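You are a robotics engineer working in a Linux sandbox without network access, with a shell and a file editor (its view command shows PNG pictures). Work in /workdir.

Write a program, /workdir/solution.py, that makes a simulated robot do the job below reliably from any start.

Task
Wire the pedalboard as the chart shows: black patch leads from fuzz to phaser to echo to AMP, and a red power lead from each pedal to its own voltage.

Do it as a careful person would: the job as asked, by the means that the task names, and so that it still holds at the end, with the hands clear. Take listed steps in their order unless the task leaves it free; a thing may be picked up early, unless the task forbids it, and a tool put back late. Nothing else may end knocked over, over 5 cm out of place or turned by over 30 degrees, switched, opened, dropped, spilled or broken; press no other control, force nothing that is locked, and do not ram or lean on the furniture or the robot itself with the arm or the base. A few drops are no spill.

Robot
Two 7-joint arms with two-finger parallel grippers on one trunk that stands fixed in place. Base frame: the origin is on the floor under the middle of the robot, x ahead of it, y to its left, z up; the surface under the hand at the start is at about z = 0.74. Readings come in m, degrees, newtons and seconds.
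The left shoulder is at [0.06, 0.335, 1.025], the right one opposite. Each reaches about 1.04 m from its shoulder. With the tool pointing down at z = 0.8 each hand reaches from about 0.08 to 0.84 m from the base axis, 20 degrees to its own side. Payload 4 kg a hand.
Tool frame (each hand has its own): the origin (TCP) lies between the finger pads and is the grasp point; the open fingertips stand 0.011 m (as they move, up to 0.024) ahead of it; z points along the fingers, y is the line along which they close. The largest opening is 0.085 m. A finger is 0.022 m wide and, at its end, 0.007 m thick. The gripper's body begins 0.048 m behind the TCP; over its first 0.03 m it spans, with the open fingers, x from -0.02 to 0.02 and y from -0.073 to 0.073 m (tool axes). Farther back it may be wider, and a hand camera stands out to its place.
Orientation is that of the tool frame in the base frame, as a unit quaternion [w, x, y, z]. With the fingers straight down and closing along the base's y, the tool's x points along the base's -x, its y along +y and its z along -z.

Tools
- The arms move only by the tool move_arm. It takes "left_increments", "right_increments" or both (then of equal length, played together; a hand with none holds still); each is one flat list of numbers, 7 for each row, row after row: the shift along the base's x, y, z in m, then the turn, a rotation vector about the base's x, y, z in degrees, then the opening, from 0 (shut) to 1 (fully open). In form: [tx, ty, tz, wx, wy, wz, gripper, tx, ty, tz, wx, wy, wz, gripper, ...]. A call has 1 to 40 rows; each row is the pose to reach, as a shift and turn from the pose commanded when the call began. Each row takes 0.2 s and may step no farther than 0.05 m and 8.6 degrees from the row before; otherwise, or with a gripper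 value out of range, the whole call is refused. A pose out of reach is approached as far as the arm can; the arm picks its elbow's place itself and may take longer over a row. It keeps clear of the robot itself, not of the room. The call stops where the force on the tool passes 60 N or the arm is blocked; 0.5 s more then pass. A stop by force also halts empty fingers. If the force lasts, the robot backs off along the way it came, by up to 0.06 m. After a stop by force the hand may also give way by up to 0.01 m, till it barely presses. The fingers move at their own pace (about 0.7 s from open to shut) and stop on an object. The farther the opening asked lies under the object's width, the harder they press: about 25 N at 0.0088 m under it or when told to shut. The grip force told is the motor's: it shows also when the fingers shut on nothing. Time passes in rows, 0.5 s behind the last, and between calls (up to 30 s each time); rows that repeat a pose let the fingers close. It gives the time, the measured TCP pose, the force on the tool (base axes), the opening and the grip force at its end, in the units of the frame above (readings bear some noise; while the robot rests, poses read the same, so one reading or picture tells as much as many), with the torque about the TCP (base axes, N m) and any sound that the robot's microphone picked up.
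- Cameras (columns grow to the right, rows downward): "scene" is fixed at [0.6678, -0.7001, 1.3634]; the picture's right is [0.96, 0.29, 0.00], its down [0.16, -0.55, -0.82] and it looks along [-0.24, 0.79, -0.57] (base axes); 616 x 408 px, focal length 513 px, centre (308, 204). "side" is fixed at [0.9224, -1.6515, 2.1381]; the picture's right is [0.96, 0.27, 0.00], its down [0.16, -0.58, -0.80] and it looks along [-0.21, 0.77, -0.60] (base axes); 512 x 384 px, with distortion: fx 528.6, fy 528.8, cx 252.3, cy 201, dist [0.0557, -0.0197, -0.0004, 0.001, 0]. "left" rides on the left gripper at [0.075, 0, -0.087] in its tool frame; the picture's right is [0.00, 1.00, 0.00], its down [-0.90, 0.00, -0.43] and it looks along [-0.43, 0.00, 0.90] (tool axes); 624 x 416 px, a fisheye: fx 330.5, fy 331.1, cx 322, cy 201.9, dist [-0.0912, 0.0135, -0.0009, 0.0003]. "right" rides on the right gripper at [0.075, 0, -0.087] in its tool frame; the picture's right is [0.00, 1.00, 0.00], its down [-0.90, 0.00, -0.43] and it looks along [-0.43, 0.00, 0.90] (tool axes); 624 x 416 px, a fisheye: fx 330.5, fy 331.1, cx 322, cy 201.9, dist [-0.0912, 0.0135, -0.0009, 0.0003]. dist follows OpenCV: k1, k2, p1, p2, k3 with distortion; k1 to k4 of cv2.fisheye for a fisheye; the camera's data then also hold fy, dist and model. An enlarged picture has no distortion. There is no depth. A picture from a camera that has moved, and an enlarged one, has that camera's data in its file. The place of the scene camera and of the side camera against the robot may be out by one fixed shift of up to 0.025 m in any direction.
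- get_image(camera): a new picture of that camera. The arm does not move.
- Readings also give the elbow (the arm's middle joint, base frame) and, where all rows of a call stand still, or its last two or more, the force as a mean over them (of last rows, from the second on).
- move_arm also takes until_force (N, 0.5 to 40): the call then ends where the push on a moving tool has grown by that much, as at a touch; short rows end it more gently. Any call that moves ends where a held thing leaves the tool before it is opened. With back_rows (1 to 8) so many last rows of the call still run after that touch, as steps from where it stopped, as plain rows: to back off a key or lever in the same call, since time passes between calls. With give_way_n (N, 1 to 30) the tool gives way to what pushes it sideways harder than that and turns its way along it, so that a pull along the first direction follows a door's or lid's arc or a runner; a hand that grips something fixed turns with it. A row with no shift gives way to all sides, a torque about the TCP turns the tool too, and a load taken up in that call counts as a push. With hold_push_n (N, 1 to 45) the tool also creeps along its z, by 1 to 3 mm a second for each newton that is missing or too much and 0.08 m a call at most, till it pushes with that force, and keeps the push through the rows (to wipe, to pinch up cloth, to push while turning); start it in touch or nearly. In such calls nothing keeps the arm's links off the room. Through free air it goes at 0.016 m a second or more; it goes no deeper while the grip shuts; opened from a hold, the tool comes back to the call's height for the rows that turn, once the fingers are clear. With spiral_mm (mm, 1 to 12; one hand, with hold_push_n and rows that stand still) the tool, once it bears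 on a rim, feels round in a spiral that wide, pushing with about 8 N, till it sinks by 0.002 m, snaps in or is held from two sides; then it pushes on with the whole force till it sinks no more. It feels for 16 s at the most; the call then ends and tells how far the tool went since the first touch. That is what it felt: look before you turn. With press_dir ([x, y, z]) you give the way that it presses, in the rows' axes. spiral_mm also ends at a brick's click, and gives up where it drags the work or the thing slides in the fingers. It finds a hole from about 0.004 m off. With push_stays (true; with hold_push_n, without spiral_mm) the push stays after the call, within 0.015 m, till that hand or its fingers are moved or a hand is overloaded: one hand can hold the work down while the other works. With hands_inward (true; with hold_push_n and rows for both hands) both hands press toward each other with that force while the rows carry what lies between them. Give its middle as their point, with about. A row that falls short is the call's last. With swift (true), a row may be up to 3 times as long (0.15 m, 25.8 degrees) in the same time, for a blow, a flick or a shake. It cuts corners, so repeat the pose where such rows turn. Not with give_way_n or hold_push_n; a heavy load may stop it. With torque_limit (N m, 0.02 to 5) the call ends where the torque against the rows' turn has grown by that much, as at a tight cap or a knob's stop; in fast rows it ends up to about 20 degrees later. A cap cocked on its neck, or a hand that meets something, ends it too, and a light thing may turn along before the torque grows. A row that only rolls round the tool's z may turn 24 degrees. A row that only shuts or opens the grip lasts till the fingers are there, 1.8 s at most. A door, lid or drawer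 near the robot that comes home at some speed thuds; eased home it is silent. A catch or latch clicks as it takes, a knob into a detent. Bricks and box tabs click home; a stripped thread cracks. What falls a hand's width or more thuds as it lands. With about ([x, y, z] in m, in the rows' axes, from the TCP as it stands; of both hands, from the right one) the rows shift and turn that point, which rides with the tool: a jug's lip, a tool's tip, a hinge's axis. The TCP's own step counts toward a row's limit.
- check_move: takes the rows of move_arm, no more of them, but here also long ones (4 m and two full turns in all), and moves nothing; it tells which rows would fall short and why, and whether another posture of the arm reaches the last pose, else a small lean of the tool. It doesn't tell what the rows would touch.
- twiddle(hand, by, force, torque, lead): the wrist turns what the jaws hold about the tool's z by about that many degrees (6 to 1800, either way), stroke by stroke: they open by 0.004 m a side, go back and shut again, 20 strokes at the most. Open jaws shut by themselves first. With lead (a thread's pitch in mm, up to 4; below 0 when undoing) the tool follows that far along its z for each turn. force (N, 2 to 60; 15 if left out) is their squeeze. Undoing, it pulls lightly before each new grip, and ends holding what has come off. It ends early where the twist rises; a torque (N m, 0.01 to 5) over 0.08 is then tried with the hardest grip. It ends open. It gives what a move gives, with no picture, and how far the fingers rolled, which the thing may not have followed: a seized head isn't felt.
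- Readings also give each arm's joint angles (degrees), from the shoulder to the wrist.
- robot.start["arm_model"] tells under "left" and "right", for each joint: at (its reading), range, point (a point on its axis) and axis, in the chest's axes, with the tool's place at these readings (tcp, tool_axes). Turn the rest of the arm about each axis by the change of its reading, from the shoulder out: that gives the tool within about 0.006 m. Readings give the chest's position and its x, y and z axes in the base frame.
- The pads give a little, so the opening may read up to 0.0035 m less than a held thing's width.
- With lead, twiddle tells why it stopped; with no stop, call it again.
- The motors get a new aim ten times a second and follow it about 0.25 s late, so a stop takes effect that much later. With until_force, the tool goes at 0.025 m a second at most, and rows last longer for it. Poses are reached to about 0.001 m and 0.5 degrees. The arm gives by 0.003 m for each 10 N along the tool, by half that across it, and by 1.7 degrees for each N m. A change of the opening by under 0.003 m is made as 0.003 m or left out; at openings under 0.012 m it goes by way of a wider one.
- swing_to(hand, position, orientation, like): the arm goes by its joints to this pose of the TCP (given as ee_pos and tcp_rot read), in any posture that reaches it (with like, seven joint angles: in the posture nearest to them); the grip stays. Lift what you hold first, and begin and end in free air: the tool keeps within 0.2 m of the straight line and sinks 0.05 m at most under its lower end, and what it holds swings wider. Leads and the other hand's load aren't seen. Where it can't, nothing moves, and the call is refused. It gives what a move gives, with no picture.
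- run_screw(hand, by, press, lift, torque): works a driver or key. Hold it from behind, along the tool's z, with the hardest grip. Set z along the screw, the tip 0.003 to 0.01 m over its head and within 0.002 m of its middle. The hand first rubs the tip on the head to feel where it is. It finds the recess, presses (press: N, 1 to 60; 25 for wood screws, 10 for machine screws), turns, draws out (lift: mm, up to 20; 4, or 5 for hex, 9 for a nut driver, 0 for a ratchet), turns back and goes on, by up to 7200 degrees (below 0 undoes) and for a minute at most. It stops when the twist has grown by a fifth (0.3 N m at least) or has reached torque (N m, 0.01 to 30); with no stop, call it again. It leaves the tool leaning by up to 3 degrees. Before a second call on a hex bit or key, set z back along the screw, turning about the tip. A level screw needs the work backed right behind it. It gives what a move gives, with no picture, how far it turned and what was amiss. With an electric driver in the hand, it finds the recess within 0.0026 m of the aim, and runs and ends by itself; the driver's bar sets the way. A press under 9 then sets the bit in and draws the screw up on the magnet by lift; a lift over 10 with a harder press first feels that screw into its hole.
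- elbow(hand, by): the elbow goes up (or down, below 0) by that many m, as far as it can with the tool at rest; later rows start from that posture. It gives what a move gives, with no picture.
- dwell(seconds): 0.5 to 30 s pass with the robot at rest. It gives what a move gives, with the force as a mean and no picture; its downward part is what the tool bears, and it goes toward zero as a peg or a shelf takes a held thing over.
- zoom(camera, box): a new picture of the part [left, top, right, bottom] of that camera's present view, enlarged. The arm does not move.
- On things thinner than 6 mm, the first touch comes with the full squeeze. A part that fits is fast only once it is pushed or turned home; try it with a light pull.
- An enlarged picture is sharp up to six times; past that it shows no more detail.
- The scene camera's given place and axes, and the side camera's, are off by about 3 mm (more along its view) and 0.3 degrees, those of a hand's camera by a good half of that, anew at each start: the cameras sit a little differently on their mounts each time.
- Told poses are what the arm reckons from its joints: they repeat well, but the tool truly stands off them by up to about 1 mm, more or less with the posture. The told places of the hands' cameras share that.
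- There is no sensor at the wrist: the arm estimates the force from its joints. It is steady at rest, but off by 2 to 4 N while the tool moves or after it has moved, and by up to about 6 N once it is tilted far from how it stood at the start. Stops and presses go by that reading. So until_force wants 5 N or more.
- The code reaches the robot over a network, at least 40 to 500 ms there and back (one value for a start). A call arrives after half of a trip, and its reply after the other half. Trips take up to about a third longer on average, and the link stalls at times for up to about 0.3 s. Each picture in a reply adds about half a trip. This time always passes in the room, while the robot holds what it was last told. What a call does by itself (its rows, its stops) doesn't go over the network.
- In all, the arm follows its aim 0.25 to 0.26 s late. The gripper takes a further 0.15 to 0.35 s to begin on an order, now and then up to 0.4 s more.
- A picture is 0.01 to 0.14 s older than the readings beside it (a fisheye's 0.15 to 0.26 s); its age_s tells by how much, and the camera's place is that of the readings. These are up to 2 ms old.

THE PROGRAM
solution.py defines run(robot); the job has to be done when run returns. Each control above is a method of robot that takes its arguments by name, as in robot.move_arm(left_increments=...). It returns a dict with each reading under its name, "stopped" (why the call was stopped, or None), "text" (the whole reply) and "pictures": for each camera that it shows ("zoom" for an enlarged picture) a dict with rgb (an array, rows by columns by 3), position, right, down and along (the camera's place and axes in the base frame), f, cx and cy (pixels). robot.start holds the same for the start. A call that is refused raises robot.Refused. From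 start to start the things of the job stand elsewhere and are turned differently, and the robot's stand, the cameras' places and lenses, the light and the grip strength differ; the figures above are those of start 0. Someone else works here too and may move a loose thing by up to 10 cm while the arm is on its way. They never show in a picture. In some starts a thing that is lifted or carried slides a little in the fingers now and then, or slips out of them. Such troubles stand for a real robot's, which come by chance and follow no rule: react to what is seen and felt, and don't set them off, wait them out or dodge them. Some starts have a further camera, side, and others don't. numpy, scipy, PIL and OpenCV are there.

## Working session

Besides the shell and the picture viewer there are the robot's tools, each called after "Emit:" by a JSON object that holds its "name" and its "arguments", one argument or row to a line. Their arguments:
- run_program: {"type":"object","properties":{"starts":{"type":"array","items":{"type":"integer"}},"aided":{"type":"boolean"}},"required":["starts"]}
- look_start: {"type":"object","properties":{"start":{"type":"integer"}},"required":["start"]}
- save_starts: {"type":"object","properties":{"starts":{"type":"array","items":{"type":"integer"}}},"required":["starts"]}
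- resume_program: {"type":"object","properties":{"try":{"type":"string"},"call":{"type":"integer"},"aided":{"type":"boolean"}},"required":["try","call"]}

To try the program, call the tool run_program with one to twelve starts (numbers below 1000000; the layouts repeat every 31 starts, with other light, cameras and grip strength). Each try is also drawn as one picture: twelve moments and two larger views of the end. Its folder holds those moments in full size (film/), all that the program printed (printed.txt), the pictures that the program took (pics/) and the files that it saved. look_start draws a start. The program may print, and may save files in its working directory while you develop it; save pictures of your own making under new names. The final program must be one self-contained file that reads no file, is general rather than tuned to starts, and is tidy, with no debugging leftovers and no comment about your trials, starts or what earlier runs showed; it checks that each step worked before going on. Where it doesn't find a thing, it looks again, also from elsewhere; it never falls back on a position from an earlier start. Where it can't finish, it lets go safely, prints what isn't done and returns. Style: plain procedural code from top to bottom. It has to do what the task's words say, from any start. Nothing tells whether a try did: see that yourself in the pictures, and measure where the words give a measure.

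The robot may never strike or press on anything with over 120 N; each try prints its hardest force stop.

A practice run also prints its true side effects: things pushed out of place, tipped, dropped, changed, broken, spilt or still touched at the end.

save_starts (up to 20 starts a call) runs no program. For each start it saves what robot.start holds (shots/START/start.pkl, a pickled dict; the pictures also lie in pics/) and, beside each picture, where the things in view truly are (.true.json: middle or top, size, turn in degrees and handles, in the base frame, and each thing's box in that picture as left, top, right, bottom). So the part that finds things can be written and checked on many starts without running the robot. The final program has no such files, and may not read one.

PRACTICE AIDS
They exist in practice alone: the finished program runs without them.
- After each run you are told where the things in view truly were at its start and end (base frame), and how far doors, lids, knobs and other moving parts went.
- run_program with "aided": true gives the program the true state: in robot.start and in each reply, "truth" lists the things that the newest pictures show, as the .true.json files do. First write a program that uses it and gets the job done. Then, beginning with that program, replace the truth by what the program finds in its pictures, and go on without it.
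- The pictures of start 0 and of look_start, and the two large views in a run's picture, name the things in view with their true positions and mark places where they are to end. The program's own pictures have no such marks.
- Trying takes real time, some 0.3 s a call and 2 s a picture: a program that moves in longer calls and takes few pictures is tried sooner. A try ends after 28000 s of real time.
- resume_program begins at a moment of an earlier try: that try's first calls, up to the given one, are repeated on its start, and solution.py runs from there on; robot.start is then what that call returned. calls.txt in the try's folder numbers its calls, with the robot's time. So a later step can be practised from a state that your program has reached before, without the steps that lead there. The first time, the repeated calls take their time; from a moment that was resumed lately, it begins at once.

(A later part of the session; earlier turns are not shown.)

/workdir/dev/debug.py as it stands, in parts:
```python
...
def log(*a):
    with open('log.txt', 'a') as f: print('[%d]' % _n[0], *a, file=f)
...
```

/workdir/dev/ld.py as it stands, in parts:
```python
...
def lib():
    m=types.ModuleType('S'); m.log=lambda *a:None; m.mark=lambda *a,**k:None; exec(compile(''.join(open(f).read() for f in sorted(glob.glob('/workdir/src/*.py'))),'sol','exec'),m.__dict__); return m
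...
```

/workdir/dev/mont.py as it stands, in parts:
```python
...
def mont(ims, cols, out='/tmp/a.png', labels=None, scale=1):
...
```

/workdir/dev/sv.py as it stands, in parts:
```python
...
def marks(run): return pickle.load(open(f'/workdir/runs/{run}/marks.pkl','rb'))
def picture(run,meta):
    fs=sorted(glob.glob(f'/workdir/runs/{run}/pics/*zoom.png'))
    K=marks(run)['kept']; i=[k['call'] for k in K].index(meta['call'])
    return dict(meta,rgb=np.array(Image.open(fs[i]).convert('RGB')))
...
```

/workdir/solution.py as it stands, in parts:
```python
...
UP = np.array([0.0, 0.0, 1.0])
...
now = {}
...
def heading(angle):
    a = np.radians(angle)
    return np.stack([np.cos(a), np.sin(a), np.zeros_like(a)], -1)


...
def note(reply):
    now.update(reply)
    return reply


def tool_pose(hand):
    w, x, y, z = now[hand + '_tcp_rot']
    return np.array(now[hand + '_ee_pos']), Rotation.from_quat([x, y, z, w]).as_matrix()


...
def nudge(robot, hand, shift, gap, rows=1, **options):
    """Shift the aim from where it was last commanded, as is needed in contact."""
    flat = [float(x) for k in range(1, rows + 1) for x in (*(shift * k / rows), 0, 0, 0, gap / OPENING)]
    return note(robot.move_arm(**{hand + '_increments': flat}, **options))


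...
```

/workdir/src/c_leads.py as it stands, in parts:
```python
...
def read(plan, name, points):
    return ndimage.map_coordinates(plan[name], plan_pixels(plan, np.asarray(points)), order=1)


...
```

View /tmp/a.png

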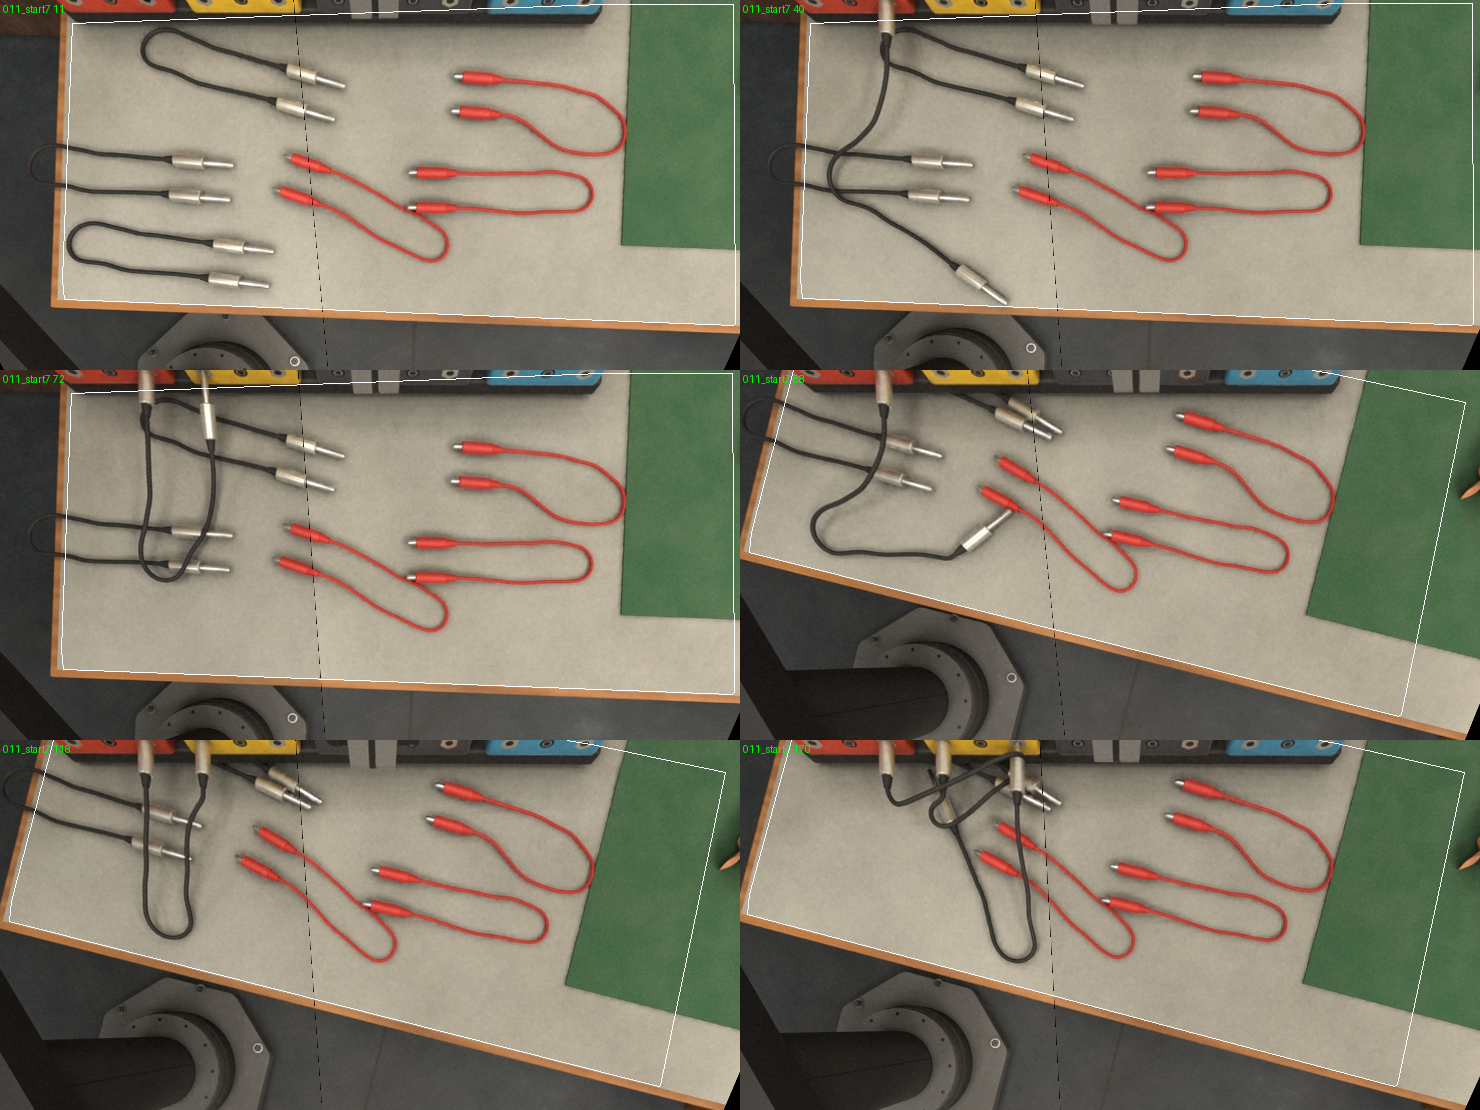

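```bash
cd /workdir/dev; cat > an1.py <<'E'
from sv import *
S=lib()
run=sys.argv[1]
M=marks(run)
m=[m for m in M['marks'] if m['tag']=='socket'][0]
print(m['pics'][0]['truth'])
ims=[];lab=[]
for m in [m for m in M['marks'] if m['tag']=='socket'][:8]:
    ims.append(picture(run,m['pics'][0])['rgb']); lab.append(f"{m['call']} {m['socket']}")
mont(ims,4,labels=lab,scale=.62)
E
python3 an1.py 011_start7 | cut -c1-1500
```

```text
[{'name': 'patch lead', 'centre': [0.357, 0.119, 0.756], 'corners': [[0.306, 0.137, 0.742], [0.367, 0.022, 0.747], [0.444, 0.162, 0.787], [0.318, 0.161, 0.751]], 'top_z': 0.787}, {'name': 'patch plug', 'centre': [0.381, -0.009, 0.747], 'size': [0.013, 0.013, 0.07], 'yaw': 24.0, 'tilt': 90, 'foot_top_z': [0.738, 0.755]}, {'name': 'patch plug', 'centre': [0.467, 0.187, 0.787], 'size': [0.013, 0.013, 0.07], 'yaw': -42.0, 'tilt': 90, 'foot_top_z': [0.78, 0.793]}, {'name': 'patch lead', 'centre': [0.351, 0.177, 0.743], 'corners': [[0.387, 0.11, 0.746], [0.413, 0.133, 0.746], [0.32, 0.232, 0.742], [0.3, 0.213, 0.742]], 'top_z': 0.746}, {'name': 'patch plug', 'centre': [0.409, 0.085, 0.746], 'size': [0.013, 0.013, 0.07], 'yaw': -138.0, 'tilt': 90, 'foot_top_z': [0.74, 0.753]}, {'name': 'patch plug', 'centre': [0.435, 0.108, 0.746], 'size': [0.013, 0.013, 0.07], 'yaw': 42.0, 'tilt': 90, 'foot_top_z': [0.74, 0.753]}, {'name': 'patch lead', 'centre': [0.508, 0.179, 0.743], 'corners': [[0.53, 0.105, 0.746], [0.56, 0.123, 0.746], [0.49, 0.239, 0.742], [0.465, 0.225, 0.742]], 'top_z': 0.746}, {'name': 'patch plug', 'centre': [0.547, 0.077, 0.746], 'size': [0.013, 0.013, 0.07], 'yaw': -150.0, 'tilt': 90, 'foot_top_z': [0.74, 0.753]}, {'name': 'patch plug', 'centre': [0.577, 0.094, 0.746], 'size': [0.013, 0.013, 0.07], 'yaw': -150.0, 'tilt': 90, 'foot_top_z': [0.74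, 0.753]}, {'name': 'power lead', 'centre': [0.535, -0.063, 0.743], 'corners': [[0.542, -0.125, 0.742], [0.565, -0.118, 0.742], 
```

View /tmp/a.png

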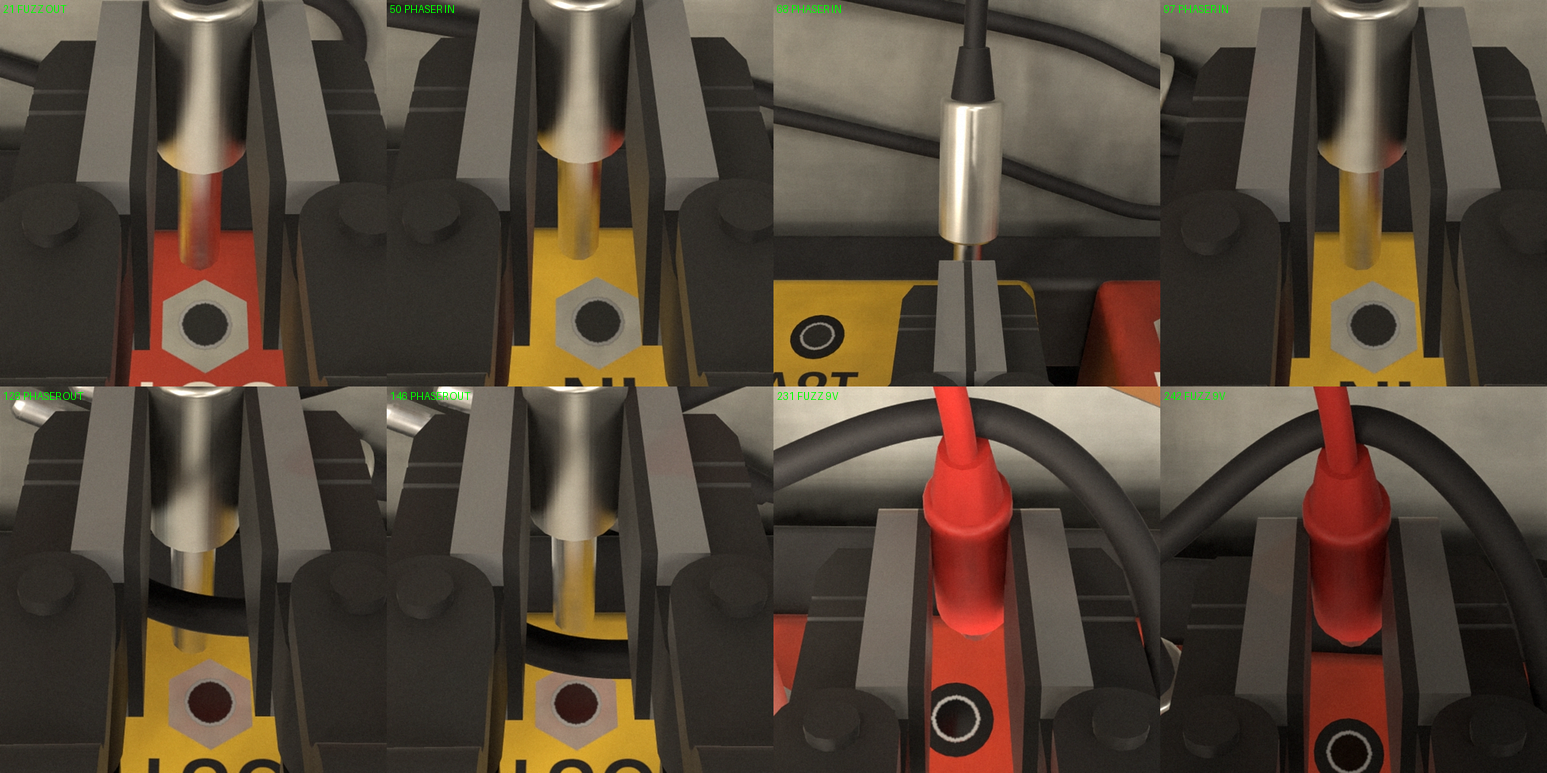

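```bash
cd /workdir/dev; cat > pushes.py <<'E'
import re,sys,glob
for run in sys.argv[1:]:
  for f in sorted(glob.glob(f'/workdir/runs/{run}/log.txt')):
    print(f.split('/')[-2]); cur=''; pre=''
    for l in open(f):
        if ' try ' in l: pre=re.search(r'\((.*?)\)',l).group(1)+' '+l.split()[2][0]
        if '] socket' in l:
            if cur: print(cur)
            cur=l.strip().replace('socket ','')+' '+pre+' |'
        m=re.search(r'depth (\S+) F (\S+) \[ *(\S+) +(\S+) *\]',l)
        if m:
            d,F,y,z=map(float,m.groups())
            if F>3 or 'snap' in l: cur+=' %.0f:%.0f(%.0f,%.0f)'%(d,F,y,-z)+('*' if 'snap' in l else '')
    print(cur)
E
python3 pushes.py 011_start0 011_start3 011_start21 | cut -c1-260
```

```text
011_start0
[21] FUZZ OUT 0.98 [0.6 0.8] 15, 0 r | 18:4(1,1) 24:7(1,2) 25:10(1,3) 26:12(0,4) 26:16(1,4) 30:15(2,3) 32:14(1,3) 35:15(1,3) 37:14(2,4)*
[51] PHASER IN 0.98 [-1.8 -0. ] 15, 0 r | 17:6(-0,3) 21:4(0,2) 22:6(-0,3) 23:10(0,4) 24:14(-0,5) 25:16(-0,5) 29:11(0,3) 33:10(2,3) 35:10(1,4)*
[119] PHASER OUT 0.97 [-0.2  0.4] 15, 0 r | 17:5(1,-0) 20:5(2,-1) 21:7(2,-1) 22:10(1,0) 24:12(1,-0) 25:15(2,0) 26:18(1,2) 31:13(0,-0) 33:14(1,-0) 36:14(1,0)*
[172] ECHO OUT 0.97 [-0.2  1.5] 15, 0 r | 17:6(1,1) 21:5(1,0) 22:6(1,1) 23:9(2,2) 24:13(3,3) 25:15(2,4) 29:11(2,3) 31:10(2,1) 34:10(2,2) 36:11(2,2)*
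[226] AMP 0.97 [0.4 0. ] 15, 0 r | 3:3(-1,-1) 19:6(-1,-3) 20:10(1,-2) 21:14(1,-1) 23:16(1,-1) 28:11(1,-3) 31:11(1,-3) 33:10(1,-4)*
[253] SUPPLY 9V 0.69 [ 1.2 -2.4] 15, 0 r | 2:3(2,1) 3:7(2,3) 5:7(1,3) 6:10(2,4) 10:6(1,3)*
[297] FUZZ 9V 0.69 [-0.2 -0.7] 15, 0 r | 4:6(1,1) 5:9(1,2) 7:10(1,2) 8:13(1,4) 12:10(2,3)*
[319] SUPPLY 18V 0.7 [-1.  0.] 15, 0 r | 5:4(2,-0) 5:8(2,1) 7:9(2,2) 10:8(2,1) 12:11(3,3)*
[354] PHASER 18V 0.71 [ 0.8 -0.3] 15, 0 r | 5:4(0,0) 6:8(1,1) 7:9(1,2) 8:11(0,1) 12:10(0,-0)*
[388] ECHO 12V 0.7 [ 0.6 -0.3] 15, 0 r | 7:5(3,3) 8:8(4,4) 13:4(3,4)*
[410] SUPPLY 12V 0.69 [ 1.8 -0. ] 15, 0 r | 5:4(2,1) 7:6(1,2) 7:8(1,3) 12:7(1,3)*
011_start3
[20] FUZZ OUT 0.98 [ 2.4 -0.4] 15, 0 r | 6:4(2,2) 18:4(2,3) 19:8(3,3) 20:11(3,5) 21:14(3,4) 24:11(1,3) 28:11(2,2) 30:11(3,3)*
[47] PHASER IN 0.98 [2. 0.] 15, 0 r | 18:4(-2,4) 19:8(-4,6) 20:11(-3,6) 21:12(-0,6) 22:16(-1,7) 28:11(-2,5) 30:12(-2,4)*
[74] PHASER OUT 0.98 [ 2.  -1.5] -6, 5 r | 17:4(-0,4) 18:9(-0,4) 18:12(0,5) 20:15(-0,5) 25:8(-1,3) 28:8(-1,4) 30:8(-2,4)*
[100] ECHO IN 0.97 [1.8 0.8] 15, 0 r | 18:6(3,1) 20:6(4,3) 21:10(4,6) 22:14(3,4) 22:16(2,5) 25:16(1,5) 26:16(2,6) 28:17(3,5) 30:18(4,6) 33:18(4,6)*
[130] AMP 0.98 [2.4 1.5] 15, 0 r | 20:4(-1,2) 20:5(-1,3) 21:10(-2,4) 22:13(-1,6) 23:14(1,6) 27:13(0,6) 29:12(-1,5) 31:14(0,5) 33:14(-1,4)*
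[207] ECHO OUT 0.97 [2.  1.5] 15, 0 r | 5:12(2,4) 18:5(-1,2) 24:4(-0,2) 24:7(1,2) 25:10(0,3) 26:12(1,5) 26:16(1,6) 33:10(-0,3) 36:10(2,4)*
[236] SUPPLY 9V 0.76 [2.  0.7] 15, 0 r | 5:3(1,1) 6:6(1,2) 8:8(1,3) 8:9(-0,4) 11:6(1,1) 13:10(1,4)*
[273] FUZZ 9V 0.68 [ 2.2 -1. ] 15, 0 r | 4:4(-3,1) 5:5(-1,4) 6:9(-1,5) 6:11(-2,6) 11:9(-2,2)*
[296] SUPPLY 18V 0.78 [ 1.6 -0.9] -6, -5 r | 1:4(0,2) 2:8(0,3) 4:8(-0,3) 4:11(0,3) 9:9(2,4)*
[318] PHASER 18V 0.7 [2.2 0. ] 15, 0 r | 6:5(-2,0) 7:9(-1,2) 8:11(-1,3) 12:7(-3,2)*
[340] ECHO 12V 0.77 [2.  3.1] 29, 0 r | 7:6(-1,2) 8:8(-0,3) 9:10(-1,4) 14:7(-0,2)*
[364] SUPPLY 12V 0.84 [1.7 7.4] 22, 0 r | 4:6(0,3) 5:9(-1,4) 6:9(-2,4) 7:12(-2,6) 12:9(0,3)*
011_start21
[20] FUZZ OUT 0.97 [ 0.6 -3.1] 15, 0 r | 19:3(1,1) 20:6(1,2) 21:11(1,2) 22:15(1,3) 26:11(0,1) 28:12(-1,2) 31:12(0,3) 32:12(0,4)*
[48] PHASER IN 0.97 [ 0.6 -2.3] 15, 0 r | 18:6(-0,1) 20:8(-0,1) 20:13(-1,2) 20:20(-0,4) 21:22(-2,5) 24:22(-2,8) 26:24(-2,8) 28:24(-3,7) 31:24(-3,8) 33:24(-2,9) 36:24(-1,10)
[66] PHASER IN 0.66 [-1.  -7.3] 15, 0 r |
[84] PHASER IN 0.97 [-0.  -3.5] 15, 0 r | 17:4(1,1) 19:5(-1,2) 20:8(0,4) 21:11(-0,5) 22:16(-0,6) 23:20(-0,6) 25:22(-1,9) 28:22(-0,10) 30:22(-0,11) 33:23(-1,12) 34:24(-0,13) 36:25(-0,13)
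[103] PHASER IN 0.65 [-5.1  9.9] 15, 0 r |
[165] PHASER OUT 0.98 [ 0.6 -2. ] 15, 0 r | 22:6(2,2) 23:9(2,3) 23:13(3,5) 29:8(4,4) 31:9(3,4) 33:9(3,3)*
[216] ECHO IN 0.95 [ 0.4 -1.5] 15, 0 r | 19:3(4,0) 20:4(3,-0) 21:7(4,1) 22:12(5,1) 23:16(6,3) 28:9(4,2) 30:10(3,0) 33:10(5,2)*
[244] AMP 0.98 [ 0.8 -2.7] 15, 0 r | 20:5(4,0) 21:9(4,1) 22:14(6,2) 26:11(5,2) 29:11(4,2) 31:11(4,2)*
[307] ECHO OUT 0.96 [ 0.6 -1.4] 22, 0 r | 18:4(2,-0) 19:6(2,-0) 20:11(4,1) 21:14(5,2) 24:14(5,2) 26:11(3,-0) 29:12(4,3) 32:13(4,2) 35:10(3,1)*
[335] SUPPLY 9V 0.73 [ 0.4 -2. ] 15, 0 r | 2:4(3,0) 3:8(3,2) 5:9(3,2) 6:12(3,3) 10:10(2,2)*
[357] FUZZ 9V 0.7 [ 0.4 -3.4] 15, 0 r | 4:7(-0,3) 6:9(-1,3) 6:11(-0,5) 11:8(1,4)*
[391] PHASER 18V 0.69 [ 0.4 -1.7] 15, 0 r | 4:6(2,3) 6:6(2,3) 6:10(2,4) 11:6(2,3)*
[425] SUPPLY 18V 0.77 [ 0.4 -0.7] 15, 0 r | 6:5(1,2) 8:9(2,4) 9:11(2,4) 13:8(3,3)*
[459] SUPPLY 12V 0.71 [ 0.4 -2.4] 15, 0 r | 2:4(2,1) 3:7(2,2) 4:8(3,2) 6:12(2,4) 10:10(4,2)*
[504] ECHO 12V 0.74 [ 0.4 -1.2] 22, 0 r | 7:6(3,2) 8:7(2,3) 9:10(3,4) 13:7(2,2)*
```

```bash
cd /workdir; grep -v 'push aim' runs/011_start21/log.txt | grep -v '  ! \|\] down\|\] gap\|\] lay' | cut -c1-190 | head -50; cd dev; python3 an1.py 011_start21 >/dev/null
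```

```text
[3] camera left [0. 0. 0.] 0.52869695
[7] camera right [ 0.     -0.0004  0.    ] 0.5891744
[11] survey [ 0.4699  0.2982 45.0577] 0.84 35.9
[11] leads [(3.2, [(218, 272, -87, 1.01), (216, 237, -87, 1.0)]), (3.9, [(210, 158, -91, 0.96), (209, 193, -91, 0.99)]), (4.6, [(202, 93, -95, 0.89), (206, 59, -97, 0.96)])] 50.0
[11] try right FUZZ OUT [210 158] (15, 0) 0 0.9
[14] close look [-3.4  1.2  0. ] -3.2 0.64 0.96
[19] carried True 0.0127 [-0.3, 0.2, -1.8] [32.4, 61.3, -46.8, 70.8, -124.6, -54.3, -41.8]
[20] socket FUZZ OUT 0.97 [ 0.6 -3.1]
[35] SEATED FUZZ OUT 75.6
[38] survey [ 0.4697  0.2979 45.0469] 0.79 78.5
[38] leads [(4.8, ['FUZZ OUT', (207, 192, -98, 1.01)]), (0.6, [(216, 237, -87, 0.97), (218, 272, -87, 1.0)]), (2.9, [(206, 60, -97, 0.95), (202, 94, -97, 0.89)])] 8.8
[38] try right PHASER IN [207 192] (15, 0) 0 0.0
[41] close look [-2.6  1.5  0. ] -0.8 0.74 1.01
[47] carried True 0.0127 [-0.3, 1.0, -0.9] [26.1, 61.7, -49.0, 72.3, -123.2, -53.8, -38.4]
[48] socket PHASER IN 0.97 [ 0.6 -2.3]
[65] go failed right (array([0.5091, 0.1666, 0.8067]), array([45.0469, 15.    ,  0.    ])) [0.5405 0.2002 0.8103] [29.7, 66.5, -49.9, 58.4, -124.7, -59.5, -31.2] ["stopped in row 4 (right ha
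[66] socket PHASER IN 0.66 [-1.  -7.3]
[69] go failed right (array([0.4801, 0.0183, 0.7677]), array([-54.,  15.,   0.])) [0.4804 0.0186 0.7727] [35.0, 54.1, -23.6, 81.4, -139.8, -58.2, -129.3] ["stopped in row 4 (right hand): the
[71] FAILED PHASER IN 131.8
[74] survey [ 0.4752  0.3039 44.0882] 0.78 135.4
[74] leads [(4.9, ['FUZZ OUT', (206, 195, -99, 1.01)]), (2.6, [(208, 64, -96, 0.91), (205, 99, -94, 0.87)]), (0.3, [(221, 241, -86, 0.97), (223, 276, -86, 1.01)])] 8.8
[74] try right PHASER IN [206 195] (15, 0) 0 2.5
[77] close look [-1.1  1.6  0. ] -0.8 0.75 1.01
[83] carried True 0.0127 [0.0, 0.9, -0.4] [27.5, 61.7, -47.1, 70.5, -125.1, -53.9, -37.6]
[84] socket PHASER IN 0.97 [-0.  -3.5]
[102] go failed right (array([0.5127, 0.1732, 0.8063]), array([44.0882, 15.    ,  0.    ])) [0.5479 0.2083 0.812 ] [30.7, 66.5, -48.1, 56.6, -126.1, -58.7, -30.8] ["stopped in row 3 (right h
[103] socket PHASER IN 0.65 [-5.1  9.9]
[104] go failed right (array([0.4775, 0.0245, 0.8307]), array([-56.,  15.,   0.])) [0.5208 0.1806 0.8251] [27.7, 61.4, -48.3, 67.3, -125.8, -55.7, -35.5] ['stopped in row 3 (right hand): the
[109] FAILED PHASER IN 194.1
[112] survey [ 0.4772  0.3068 43.7351] 0.77 197.6
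[112] leads [(16.5, ['FUZZ OUT', None]), (0.0, [(223, 243, -86, 0.98), (225, 278, -86, 1.03)]), (2.1, [(206, 100, -94, 0.9), (208, 66, -96, 0.97)])] 9.8
[112] SHIFT right [104 115] [35.  0.  0.] 0.1 2.5
[118] go failed right (array([0.4374, 0.1237, 0.8648]), array([-25.9414,   0.    ,   0.    ])) [0.4434 0.1214 0.8549] [33.3, 53.6, -35.9, 67.2, -149.7, -69.0, -94.6] []
[119] go failed right (array([0.4306, 0.1159, 0.777 ]), array([-42.2866,  -0.0237,  -0.0974])) [0.4407 0.1184 0.8351] [33.5, 53.9, -34.3, 70.0, -149.7, -65.2, -100.0] ["stopped in row 7 (rig
[124] survey [ 0.4255  0.2309 53.8519] 0.8 225.7
[127] survey [ 0.4258  0.2308 53.9118] 0.74 228.1
[127] leads [(13.4, ['FUZZ OUT', None]), (0.4, [(172, 187, -95, 0.97), (170, 222, -96, 0.99)]), (15.8, [(181, 44, -106, 0.89), None])] 7.5
[127] SHIFT right [ 81 125] [67.  0.  0.] 0.13 3.2
[131] go failed right (array([0.4171, 0.0813, 0.7633]), array([67.4087,  0.    ,  0.    ])) [0.4175 0.083  0.768 ] [23.4, 61.0, -50.1, 84.0, -128.5, -59.1, -18.3] ["stopped in row 6 (right h
[135] survey [ 0.4254  0.2314 53.8328] 0.76 244.6
[135] leads [(13.9, ['FUZZ OUT', None]), (0.7, [(174, 187, -96, 0.98), (171, 222, -96, 1.0)]), (15.7, [(182, 44, -106, 0.9), None])] 8.1
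[135] SHIFT right [85 91] [44.  0.  0.] 0.09 2.4
[145] survey [ 0.4237  0.2295 54.0657] 0.75 264.9
[145] leads [(13.8, ['FUZZ OUT', None]), (15.9, [(181, 43, -105, 0.91), None]), (0.4, [(173, 186, -95, 0.98), (170, 221, -95, 1.01)])] 9.0
[145] SHIFT right [97 57] [41. 15.  0.] 0.060000000000000005 2.0
[155] survey [ 0.4255  0.2309 53.8157] 0.76 285.1
[155] leads [(14.3, ['FUZZ OUT', None]), (0.6, [(174, 187, -96, 0.98), (170, 222, -96, 1.0)]), (16.7, [(182, 44, -106, 0.87), None])] 9.0
[155] try right PHASER OUT [174 187] (15, 0) 0 1.6
[158] close look [-2.1  1.9  0. ] 0.0 0.66 0.98
[164] carried True 0.0127 [-0.7, 0.3, 0.0] [11.5, 58.3, -50.9, 83.9, -124.5, -47.5, -23.3]
```

View /tmp/a.png

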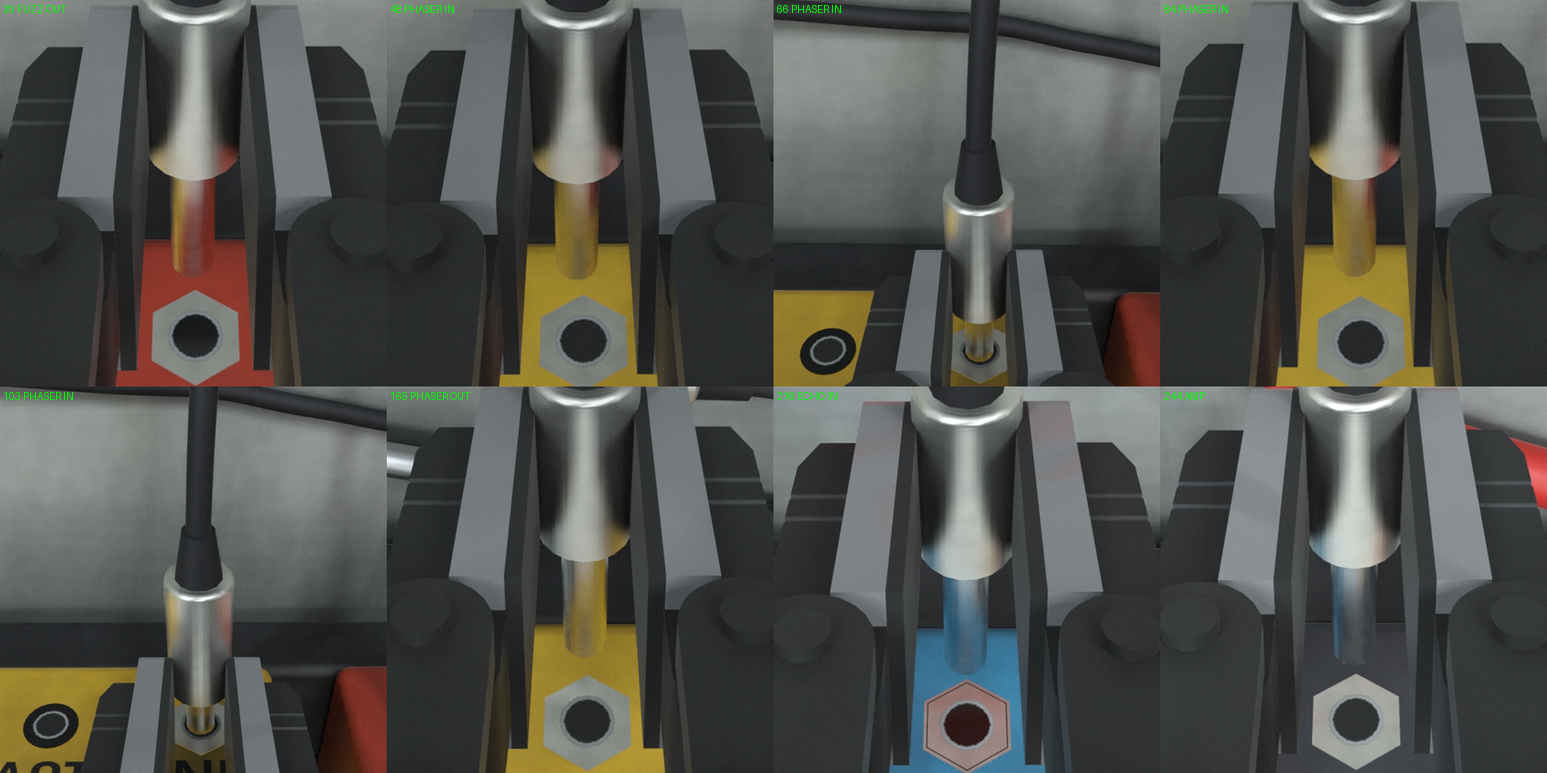

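```bash
cd /workdir; awk -F'[][]' '($2>=48 && $2<=66)' runs/011_start21/log.txt | cut -c1-200; sed -n '44,52p' runs/011_start21/calls.txt | cut -c1-300
cat > dev/exp.sh <<'E'
#!/bin/bash
cd /workdir; cat src/*.py $1 dev/debug.py > solution.py; python3 -m py_compile solution.py
E
chmod +x dev/exp.sh
cat > dev/e1.py <<'E'

def run(robot):
    note(robot.start); hand='right'; yaw=45.0469; A=np.array([heading(yaw),heading(yaw+90),UP]).T
    p0,R0=tool_pose(hand); aim=np.zeros(3)
    def st(d,gap=0.0,rows=1,**k):
        nonlocal aim
        aim=aim+d; r=nudge(robot,hand,A@np.array(d)/1000,gap,rows=rows,**k)
        p,R=tool_pose(hand)
        print('aim',aim,'at',np.round((p-p0)@A*1000,1),'rot',np.round(Rotation.from_matrix(R@R0.T).as_rotvec(degrees=True)@A,1),'F',np.round(np.array(now['right_force'])@A,1),'T',np.round(np.array(now['right_wrist_torque'])@A,2),now['right_finger_gap'],'SNAP'*('snap' in r['text']))
        return 'snap' in r['text']
    for d in ([7,0,0],[7,0,0],[7,0,0],[2.5,0,0],[2.5,0,0],[2.5,0,0],[2.5,0,0],[2,0,0],[0,0,1],[0,0,1],[0,0,1],[0,0,-3],[0,0,-1],[0,0,-1],[0,0,-1],[0,0,3],[0,1,0],[0,1,0],[0,-3,0],[0,-1,0],[0,2,0]):
        st(d)
    zoom=robot.zoom(camera='right',box=[230,130,410,310])
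E
dev/exp.sh dev/e1.py
```

```text
[48] socket PHASER IN 0.97 [ 0.6 -2.3]
[50]    push aim 2.7 depth 3.1 F 1.4 [-0.7  1.2] 0.0127 []
[51]    push aim 5.2 depth 6.2 F 2.0 [-0.8 -0.2] 0.0127 []
[52]    push aim 12.2 depth 11.9 F 2.5 [1.2 0.4] 0.0127 []
[53]    push aim 19.2 depth 17.9 F 5.9 [-0.1 -0.7] 0.0127 []
[54]    push aim 21.7 depth 19.6 F 7.7 [-0.3 -0.6] 0.0127 []
[55]    push aim 24.2 depth 20.3 F 13.4 [-0.6 -2.2] 0.0127 []
[56]    push aim 26.7 depth 20.5 F 19.5 [-0.5 -4.3] 0.0127 []
[57]    push aim 29.2 depth 20.8 F 22.3 [-1.5 -4.9] 0.0127 []
[58]    push aim 31.7 depth 23.7 F 21.9 [-1.7 -8.4] 0.0127 []
[59]    push aim 34.2 depth 25.6 F 24.0 [-2.5 -7.6] 0.0127 []
[60]    push aim 36.7 depth 27.5 F 24.3 [-3.  -7.1] 0.0127 []
[61]    push aim 39.2 depth 30.6 F 24.0 [-3.  -8.2] 0.0127 []
[62]    push aim 41.7 depth 33.3 F 24.0 [-1.7 -8.9] 0.0127 []
[63]    push aim 44.2 depth 36.0 F 23.8 [-1.  -9.6] 0.0127 []
[65]    ! ["stopped in row 4 (right hand): the force on the tool changed by as much as was asked; the commanded pose now lies on the row's line, as far along as the tool got"]
[65] go failed right (array([0.5091, 0.1666, 0.8067]), array([45.0469, 15.    ,  0.    ])) [0.5405 0.2002 0.8103] [29.7, 66.5, -49.9, 58.4, -124.7, -59.5, -31.2] ["stopped in row 4 (right hand): the f
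[66] socket PHASER IN 0.66 [-1.  -7.3]
44 94.3 s move_arm
45 99.1 s move_arm
46 100.0 s move_arm
47 101.4 s move_arm
48 101.6 s zoom
49 103.1 s move_arm
50 104.5 s move_arm
51 105.4 s move_arm
52 106.8 s move_arm
```

Emit:
{"name": "resume_program", "arguments": {
  "try": "011_start21",
  "call": 49,
  "aided": true
}}

```text
start 21: the program crashed; ended at 124 s after 22 calls; force stops 0; side effects: ped patch1 a is still touched; picture: runs/012_start21/film.png
truly, at the start (base frame, m): patch lead middle [0.372, 0.03, 0.743]; patch plug middle [0.44, -0.055, 0.746], turned -132.0 degrees; patch plug middle [0.464, -0.029, 0.746], turned -132.0 degrees; patch lead middle [0.429, 0.096, 0.743]; patch plug middle [0.49, 0.006, 0.746], turned -137.0 degrees; patch plug middle [0.516, 0.03, 0.746], turned -137.0 degrees; patch lead middle [0.501, 0.174, 0.743]; patch plug middle [0.555, 0.08, 0.746], turned -141.0 degrees; patch plug middle [0.582, 0.102, 0.746], turned -141.0 degrees; power lead middle [0.58, -0.181, 0.743]; power plug middle [0.502, -0.12, 0.745], turned 42.0 degrees; power plug middle [0.528, -0.097, 0.745], turned 42.0 degrees; power lead middle [0.757, -0.132, 0.744]; power plug middle [0.688, -0.065, 0.745], turned 42.0 degrees; power plug middle [0.715, -0.041, 0.745], turned 41.0 degrees; power lead middle [0.701, -0.067, 0.742]
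truly, at the end (base frame, m): patch lead middle [0.372, 0.03, 0.743]; patch plug middle [0.44, -0.055, 0.746], turned -132.0 degrees; patch plug middle [0.464, -0.029, 0.746], turned -132.0 degrees; patch lead middle [0.452, 0.157, 0.769]; patch plug middle [0.546, 0.204, 0.785], turned 130.0 degrees; patch plug middle [0.517, 0.249, 0.786], turned -27.0 degrees; patch lead middle [0.501, 0.174, 0.743]; patch plug middle [0.555, 0.08, 0.746], turned -141.0 degrees; patch plug middle [0.582, 0.102, 0.746], turned -141.0 degrees; power lead middle [0.58, -0.181, 0.743]; power plug middle [0.502, -0.12, 0.745], turned 42.0 degrees; power plug middle [0.528, -0.097, 0.745], turned 42.0 degrees; power lead middle [0.757, -0.132, 0.744]; power plug middle [0.688, -0.065, 0.745], turned 42.0 degrees; power plug middle [0.715, -0.041, 0.745], turned 41.0 degrees; power lead middle [0.701, -0.067, 0.742]
  0.6] rot [-0.1  0.9  0.6] F [-10.7   1.5   2.8] T [-0.32  0.28 -0.04] 0.0127 
aim [26.  0.  0.] at [24.3  0.5  1.5] rot [0.  0.5 0.5] F [-7.1  1.   1.8] T [-0.1   0.08 -0.08] 0.0127 
aim [28.5  0.   0. ] at [24.5  0.5  1.6] rot [-0.1  0.9  0.5] F [-13.3   0.3   4.4] T [-0.11  0.07 -0.09] 0.0127 
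aim [31.  0.  0.] at [24.6  0.5  1.6] rot [-0.1  1.1  0.6] F [-17.6   0.8   6. ] T [-0.15  0.26 -0.15] 0.0127 
aim [33.  0.  0.] at [24.7  0.5  1.5] rot [-0.2  1.4  0.5] F [-20.2   0.6   6.5] T [-0.16  0.33 -0.14] 0.0127 
aim [33.  0.  1.] at [24.9  0.5  1.6] rot [-0.1  1.5  0.6] F [-20.    0.5   5.3] T [-0.13  0.29 -0.13] 0.0127 
aim [33.  0.  2.] at [24.9  0.5  1.6] rot [-0.1  1.5  0.6] F [-19.3   0.8   4.1] T [-0.15  0.32 -0.15] 0.0127 
aim [33.  0.  3.] at [26.5  0.6  1.8] rot [-0.1  1.4  0.6] F [-16.8   1.9   3.1] T [-0.24  0.06 -0.13] 0.0127 
aim [33.  0.  0.] at [26.5  0.6  1.7] rot [-0.1  1.2  0.6] F [-19.1   1.9   6.2] T [-0.26  0.05 -0.14] 0.0127 
aim [33.  0. -1.] at [26.5  0.6  1.7] rot [-0.1  1.2  0.6] F [-19.7   1.9   7.5] T [-0.28  0.06 -0.15] 0.0127 
aim [33.  0. -2.] at [26.5  0.6  1.7] rot [-0.1  1.1  0.6] F [-20.2   1.7   8.7] T [-0.27  0.09 -0.14] 0.0127 
aim [33.  0. -3.] at [26.6  0.7  1.6] rot [-0.1  1.1  0.5] F [-20.9   1.5  10.1] T [-0.27  0.1  -0.17] 0.0127 
aim [33.  0.  0.] at [26.6  0.7  1.6] rot [-0.   1.2  0.5] F [-19.3   1.8   6.2] T [-0.26  0.02 -0.16] 0.0127 
aim [33.  1.  0.] at [26.6  0.7  1.6] rot [-0.1  1.3  0.5] F [-19.    0.7   6.2] T [-0.28  0.07 -0.17] 0.0127 
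aim [33.  2.  0.] at [26.6  0.8  1.6] rot [-0.3  1.2  0.4] F [-19.   -0.4   6.3] T [-0.33  0.05 -0.15] 0.0127 
aim [33. -1.  0.] at [26.7  0.6  1.6] rot [-0.   1.2  0.5] F [-17.3   2.6   5.8] T [-0.27  0.09 -0.18] 0.0127 
aim [33. -2.  0.] at [26.7  0.6  1.6] rot [0.  1.2 0.6] F [-18.9   3.    6.1] T [-0.23  0.07 -0.17] 0.0127 
aim [33.  0.  0.] at [26.7  0.6  1.6] rot [-0.1  1.2  0.6] F [-19.    1.9   6.2] T [-0.25  0.05 -0.16] 0.0127 
Traceback (most recent call last):
  File "solution.py", line 1062, in run
    t = open('log.txt').read(); print('seated', t.count('SEATED'), 'failed', t.count('FAILED'), 'shifts', t.count('SHIFT'), 'cpu', int(time.process_time()))
        ~~~~^^^^^^^^^^^
FileNotFoundError: [Errno 2] No such file or directory: 'log.txt'
```

```bash
cd /workdir; head -5 runs/012_start21/printed.txt; sed -i 's/^def run(robot):\n    try/XX/' dev/debug.py; python3 - <<'E'
s=open('/workdir/dev/debug.py').read()
s=s.replace("def run(robot):\n    try:","def run(robot):\n    log('begin')\n    try:")
open('/workdir/dev/debug.py','w').write(s)
s=open('/workdir/dev/e1.py').read()
s=s[:s.index('    for d in')]+'''    for d in ([0,0,1.6],[7,0,0],[7,0,0],[7,0,0],[2.5,0,0],[2.5,0,0],[2.5,0,0],[2.5,0,0],[2,0,0],[2,0,0],[2,0,0],[2,0,0]):
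        if st(d): break
'''
open('/workdir/dev/e1.py','w').write(s)
E
dev/exp.sh dev/e1.py
```

```text
aim [7. 0. 0.] at [7.  0.5 0.8] rot [0.  0.2 0.4] F [-1.1  0.8 -0.8] T [-0.21 -0.08  0.  ] 0.0127 
aim [14.  0.  0.] at [13.5  0.2  0.3] rot [0.  0.2 0.5] F [-2.3  2.5  0.4] T [-0.25 -0.22  0.03] 0.0127 
aim [21.  0.  0.] at [18.1  0.4  0.6] rot [-0.1  0.5  0.5] F [-7.5  2.1  3. ] T [-0.38  0.07 -0.03] 0.0127 
aim [23.5  0.   0. ] at [19.4  0.3  0.6] rot [-0.1  0.9  0.6] F [-10.7   1.5   2.8] T [-0.32  0.28 -0.04] 0.0127 
aim [26.  0.  0.] at [24.3  0.5  1.5] rot [0.  0.5 0.5] F [-7.1  1.   1.8] T [-0.1   0.08 -0.08] 0.0127 
```

Emit:
{"name": "resume_program", "arguments": {
  "try": "011_start21",
  "call": 49
}}

```text
start 21: the program ran to its end; ended at 115 s after 12 calls; force stops 0; side effects: ped patch1 a is still touched; picture: runs/013_start21/film.png
truly, at the start (base frame, m): patch lead middle [0.372, 0.03, 0.743]; patch plug middle [0.44, -0.055, 0.746], turned -132.0 degrees; patch plug middle [0.464, -0.029, 0.746], turned -132.0 degrees; patch lead middle [0.429, 0.096, 0.743]; patch plug middle [0.49, 0.006, 0.746], turned -137.0 degrees; patch plug middle [0.516, 0.03, 0.746], turned -137.0 degrees; patch lead middle [0.501, 0.174, 0.743]; patch plug middle [0.555, 0.08, 0.746], turned -141.0 degrees; patch plug middle [0.582, 0.102, 0.746], turned -141.0 degrees; power lead middle [0.58, -0.181, 0.743]; power plug middle [0.502, -0.12, 0.745], turned 42.0 degrees; power plug middle [0.528, -0.097, 0.745], turned 42.0 degrees; power lead middle [0.757, -0.132, 0.744]; power plug middle [0.688, -0.065, 0.745], turned 42.0 degrees; power plug middle [0.715, -0.041, 0.745], turned 41.0 degrees; power lead middle [0.701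, -0.067, 0.742]
truly, at the end (base frame, m): patch lead middle [0.372, 0.03, 0.743]; patch plug middle [0.44, -0.055, 0.746], turned -132.0 degrees; patch plug middle [0.464, -0.029, 0.746], turned -132.0 degrees; patch lead middle [0.456, 0.158, 0.769]; patch plug middle [0.549, 0.208, 0.786], turned 132.0 degrees; patch plug middle [0.517, 0.25, 0.786], turned -26.0 degrees; patch lead middle [0.501, 0.174, 0.743]; patch plug middle [0.555, 0.08, 0.746], turned -141.0 degrees; patch plug middle [0.582, 0.102, 0.746], turned -141.0 degrees; power lead middle [0.58, -0.181, 0.743]; power plug middle [0.502, -0.12, 0.745], turned 42.0 degrees; power plug middle [0.528, -0.097, 0.745], turned 42.0 degrees; power lead middle [0.757, -0.132, 0.744]; power plug middle [0.688, -0.065, 0.745], turned 42.0 degrees; power plug middle [0.715, -0.041, 0.745], turned 41.0 degrees; power lead middle [0.701, -0.067, 0.742]
aim [0.  0.  1.6] at [-0.4 -0.3  1.9] rot [0.  0.1 0. ] F [-0.6  0.9 -0.8] T [-0.21 -0.13 -0.16] 0.0127 
aim [7.  0.  1.6] at [6.8 0.1 0.9] rot [0.  0.1 0. ] F [-1.1  1.8 -0.5] T [-0.31 -0.21 -0.13] 0.0127 
aim [14.   0.   1.6] at [13.4  0.4  1.4] rot [0.1 0.  0.1] F [-1.3  1.7  0.5] T [-0.23 -0.17 -0.06] 0.0127 
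aim [21.   0.   1.6] at [18.6  0.5  1.8] rot [0.1 0.6 0.1] F [-5.9  0.8  0.5] T [-0.03  0.01 -0.06] 0.0127 
aim [23.5  0.   1.6] at [22.8  0.5  1.4] rot [0.  0.4 0.1] F [-4.   1.3 -0.5] T [-0.01 -0.06 -0.03] 0.0127 
aim [26.   0.   1.6] at [24.7  0.7  1.4] rot [0.1 0.5 0.1] F [-6.5  1.3  1. ] T [-0.07 -0.23 -0.08] 0.0127 
aim [28.5  0.   1.6] at [25.2  0.6  1.1] rot [0.  0.7 0.2] F [-8.5  2.   0.5] T [-0.12 -0.01 -0.08] 0.0127 
aim [31.   0.   1.6] at [26.   0.6  1.1] rot [0.1 1.1 0.2] F [-12.4   2.8   1.6] T [-0.26  0.11 -0.11] 0.0127 
aim [33.   0.   1.6] at [26.4  0.7  1. ] rot [-0.   1.2  0.2] F [-15.5   2.6   2.4] T [-0.25  0.19 -0.11] 0.0127 
aim [35.   0.   1.6] at [27.   0.7  1.1] rot [-0.   1.5  0.2] F [-18.8   2.3   4.1] T [-0.25  0.26 -0.12] 0.0127 
aim [37.   0.   1.6] at [28.4  0.5  1.8] rot [-0.1  1.7  0.2] F [-20.5   1.9   4.7] T [-0.19  0.16 -0.08] 0.0127 
aim [39.   0.   1.6] at [30.9  0.9  2.3] rot [-0.   1.8  0.2] F [-20.1   1.3   6.7] T [-0.16  0.23 -0.14] 0.0127 
seated 0 failed 0 shifts 0 cpu 0
```

```bash
cd /workdir; python3 - <<'E'
s=open('/workdir/dev/e1.py').read()
s=s[:s.index('    for d in')]+'''    for d in ([0,0,1.6],[7,0,0],[7,0,0],[7,0,0],[2.5,0,0],[2.5,0,0],[2.5,0,0],[2,0,0],[-4,0,0]): st(d)
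    st([0,0,0],0.022,3); robot.zoom(camera='right',box=[250,150,400,300]); st([-28,0,0],0.022,3); st([0,0,0],0.0092,3)
    robot.zoom(camera='right',box=[250,150,400,300])
    for k in range(14):
        if st([2,0,0],0.0092): break
    robot.zoom(camera='right',box=[250,150,400,300])
'''
open('/workdir/dev/e1.py','w').write(s)
E
dev/exp.sh dev/e1.py
```

```text
(no output)
```

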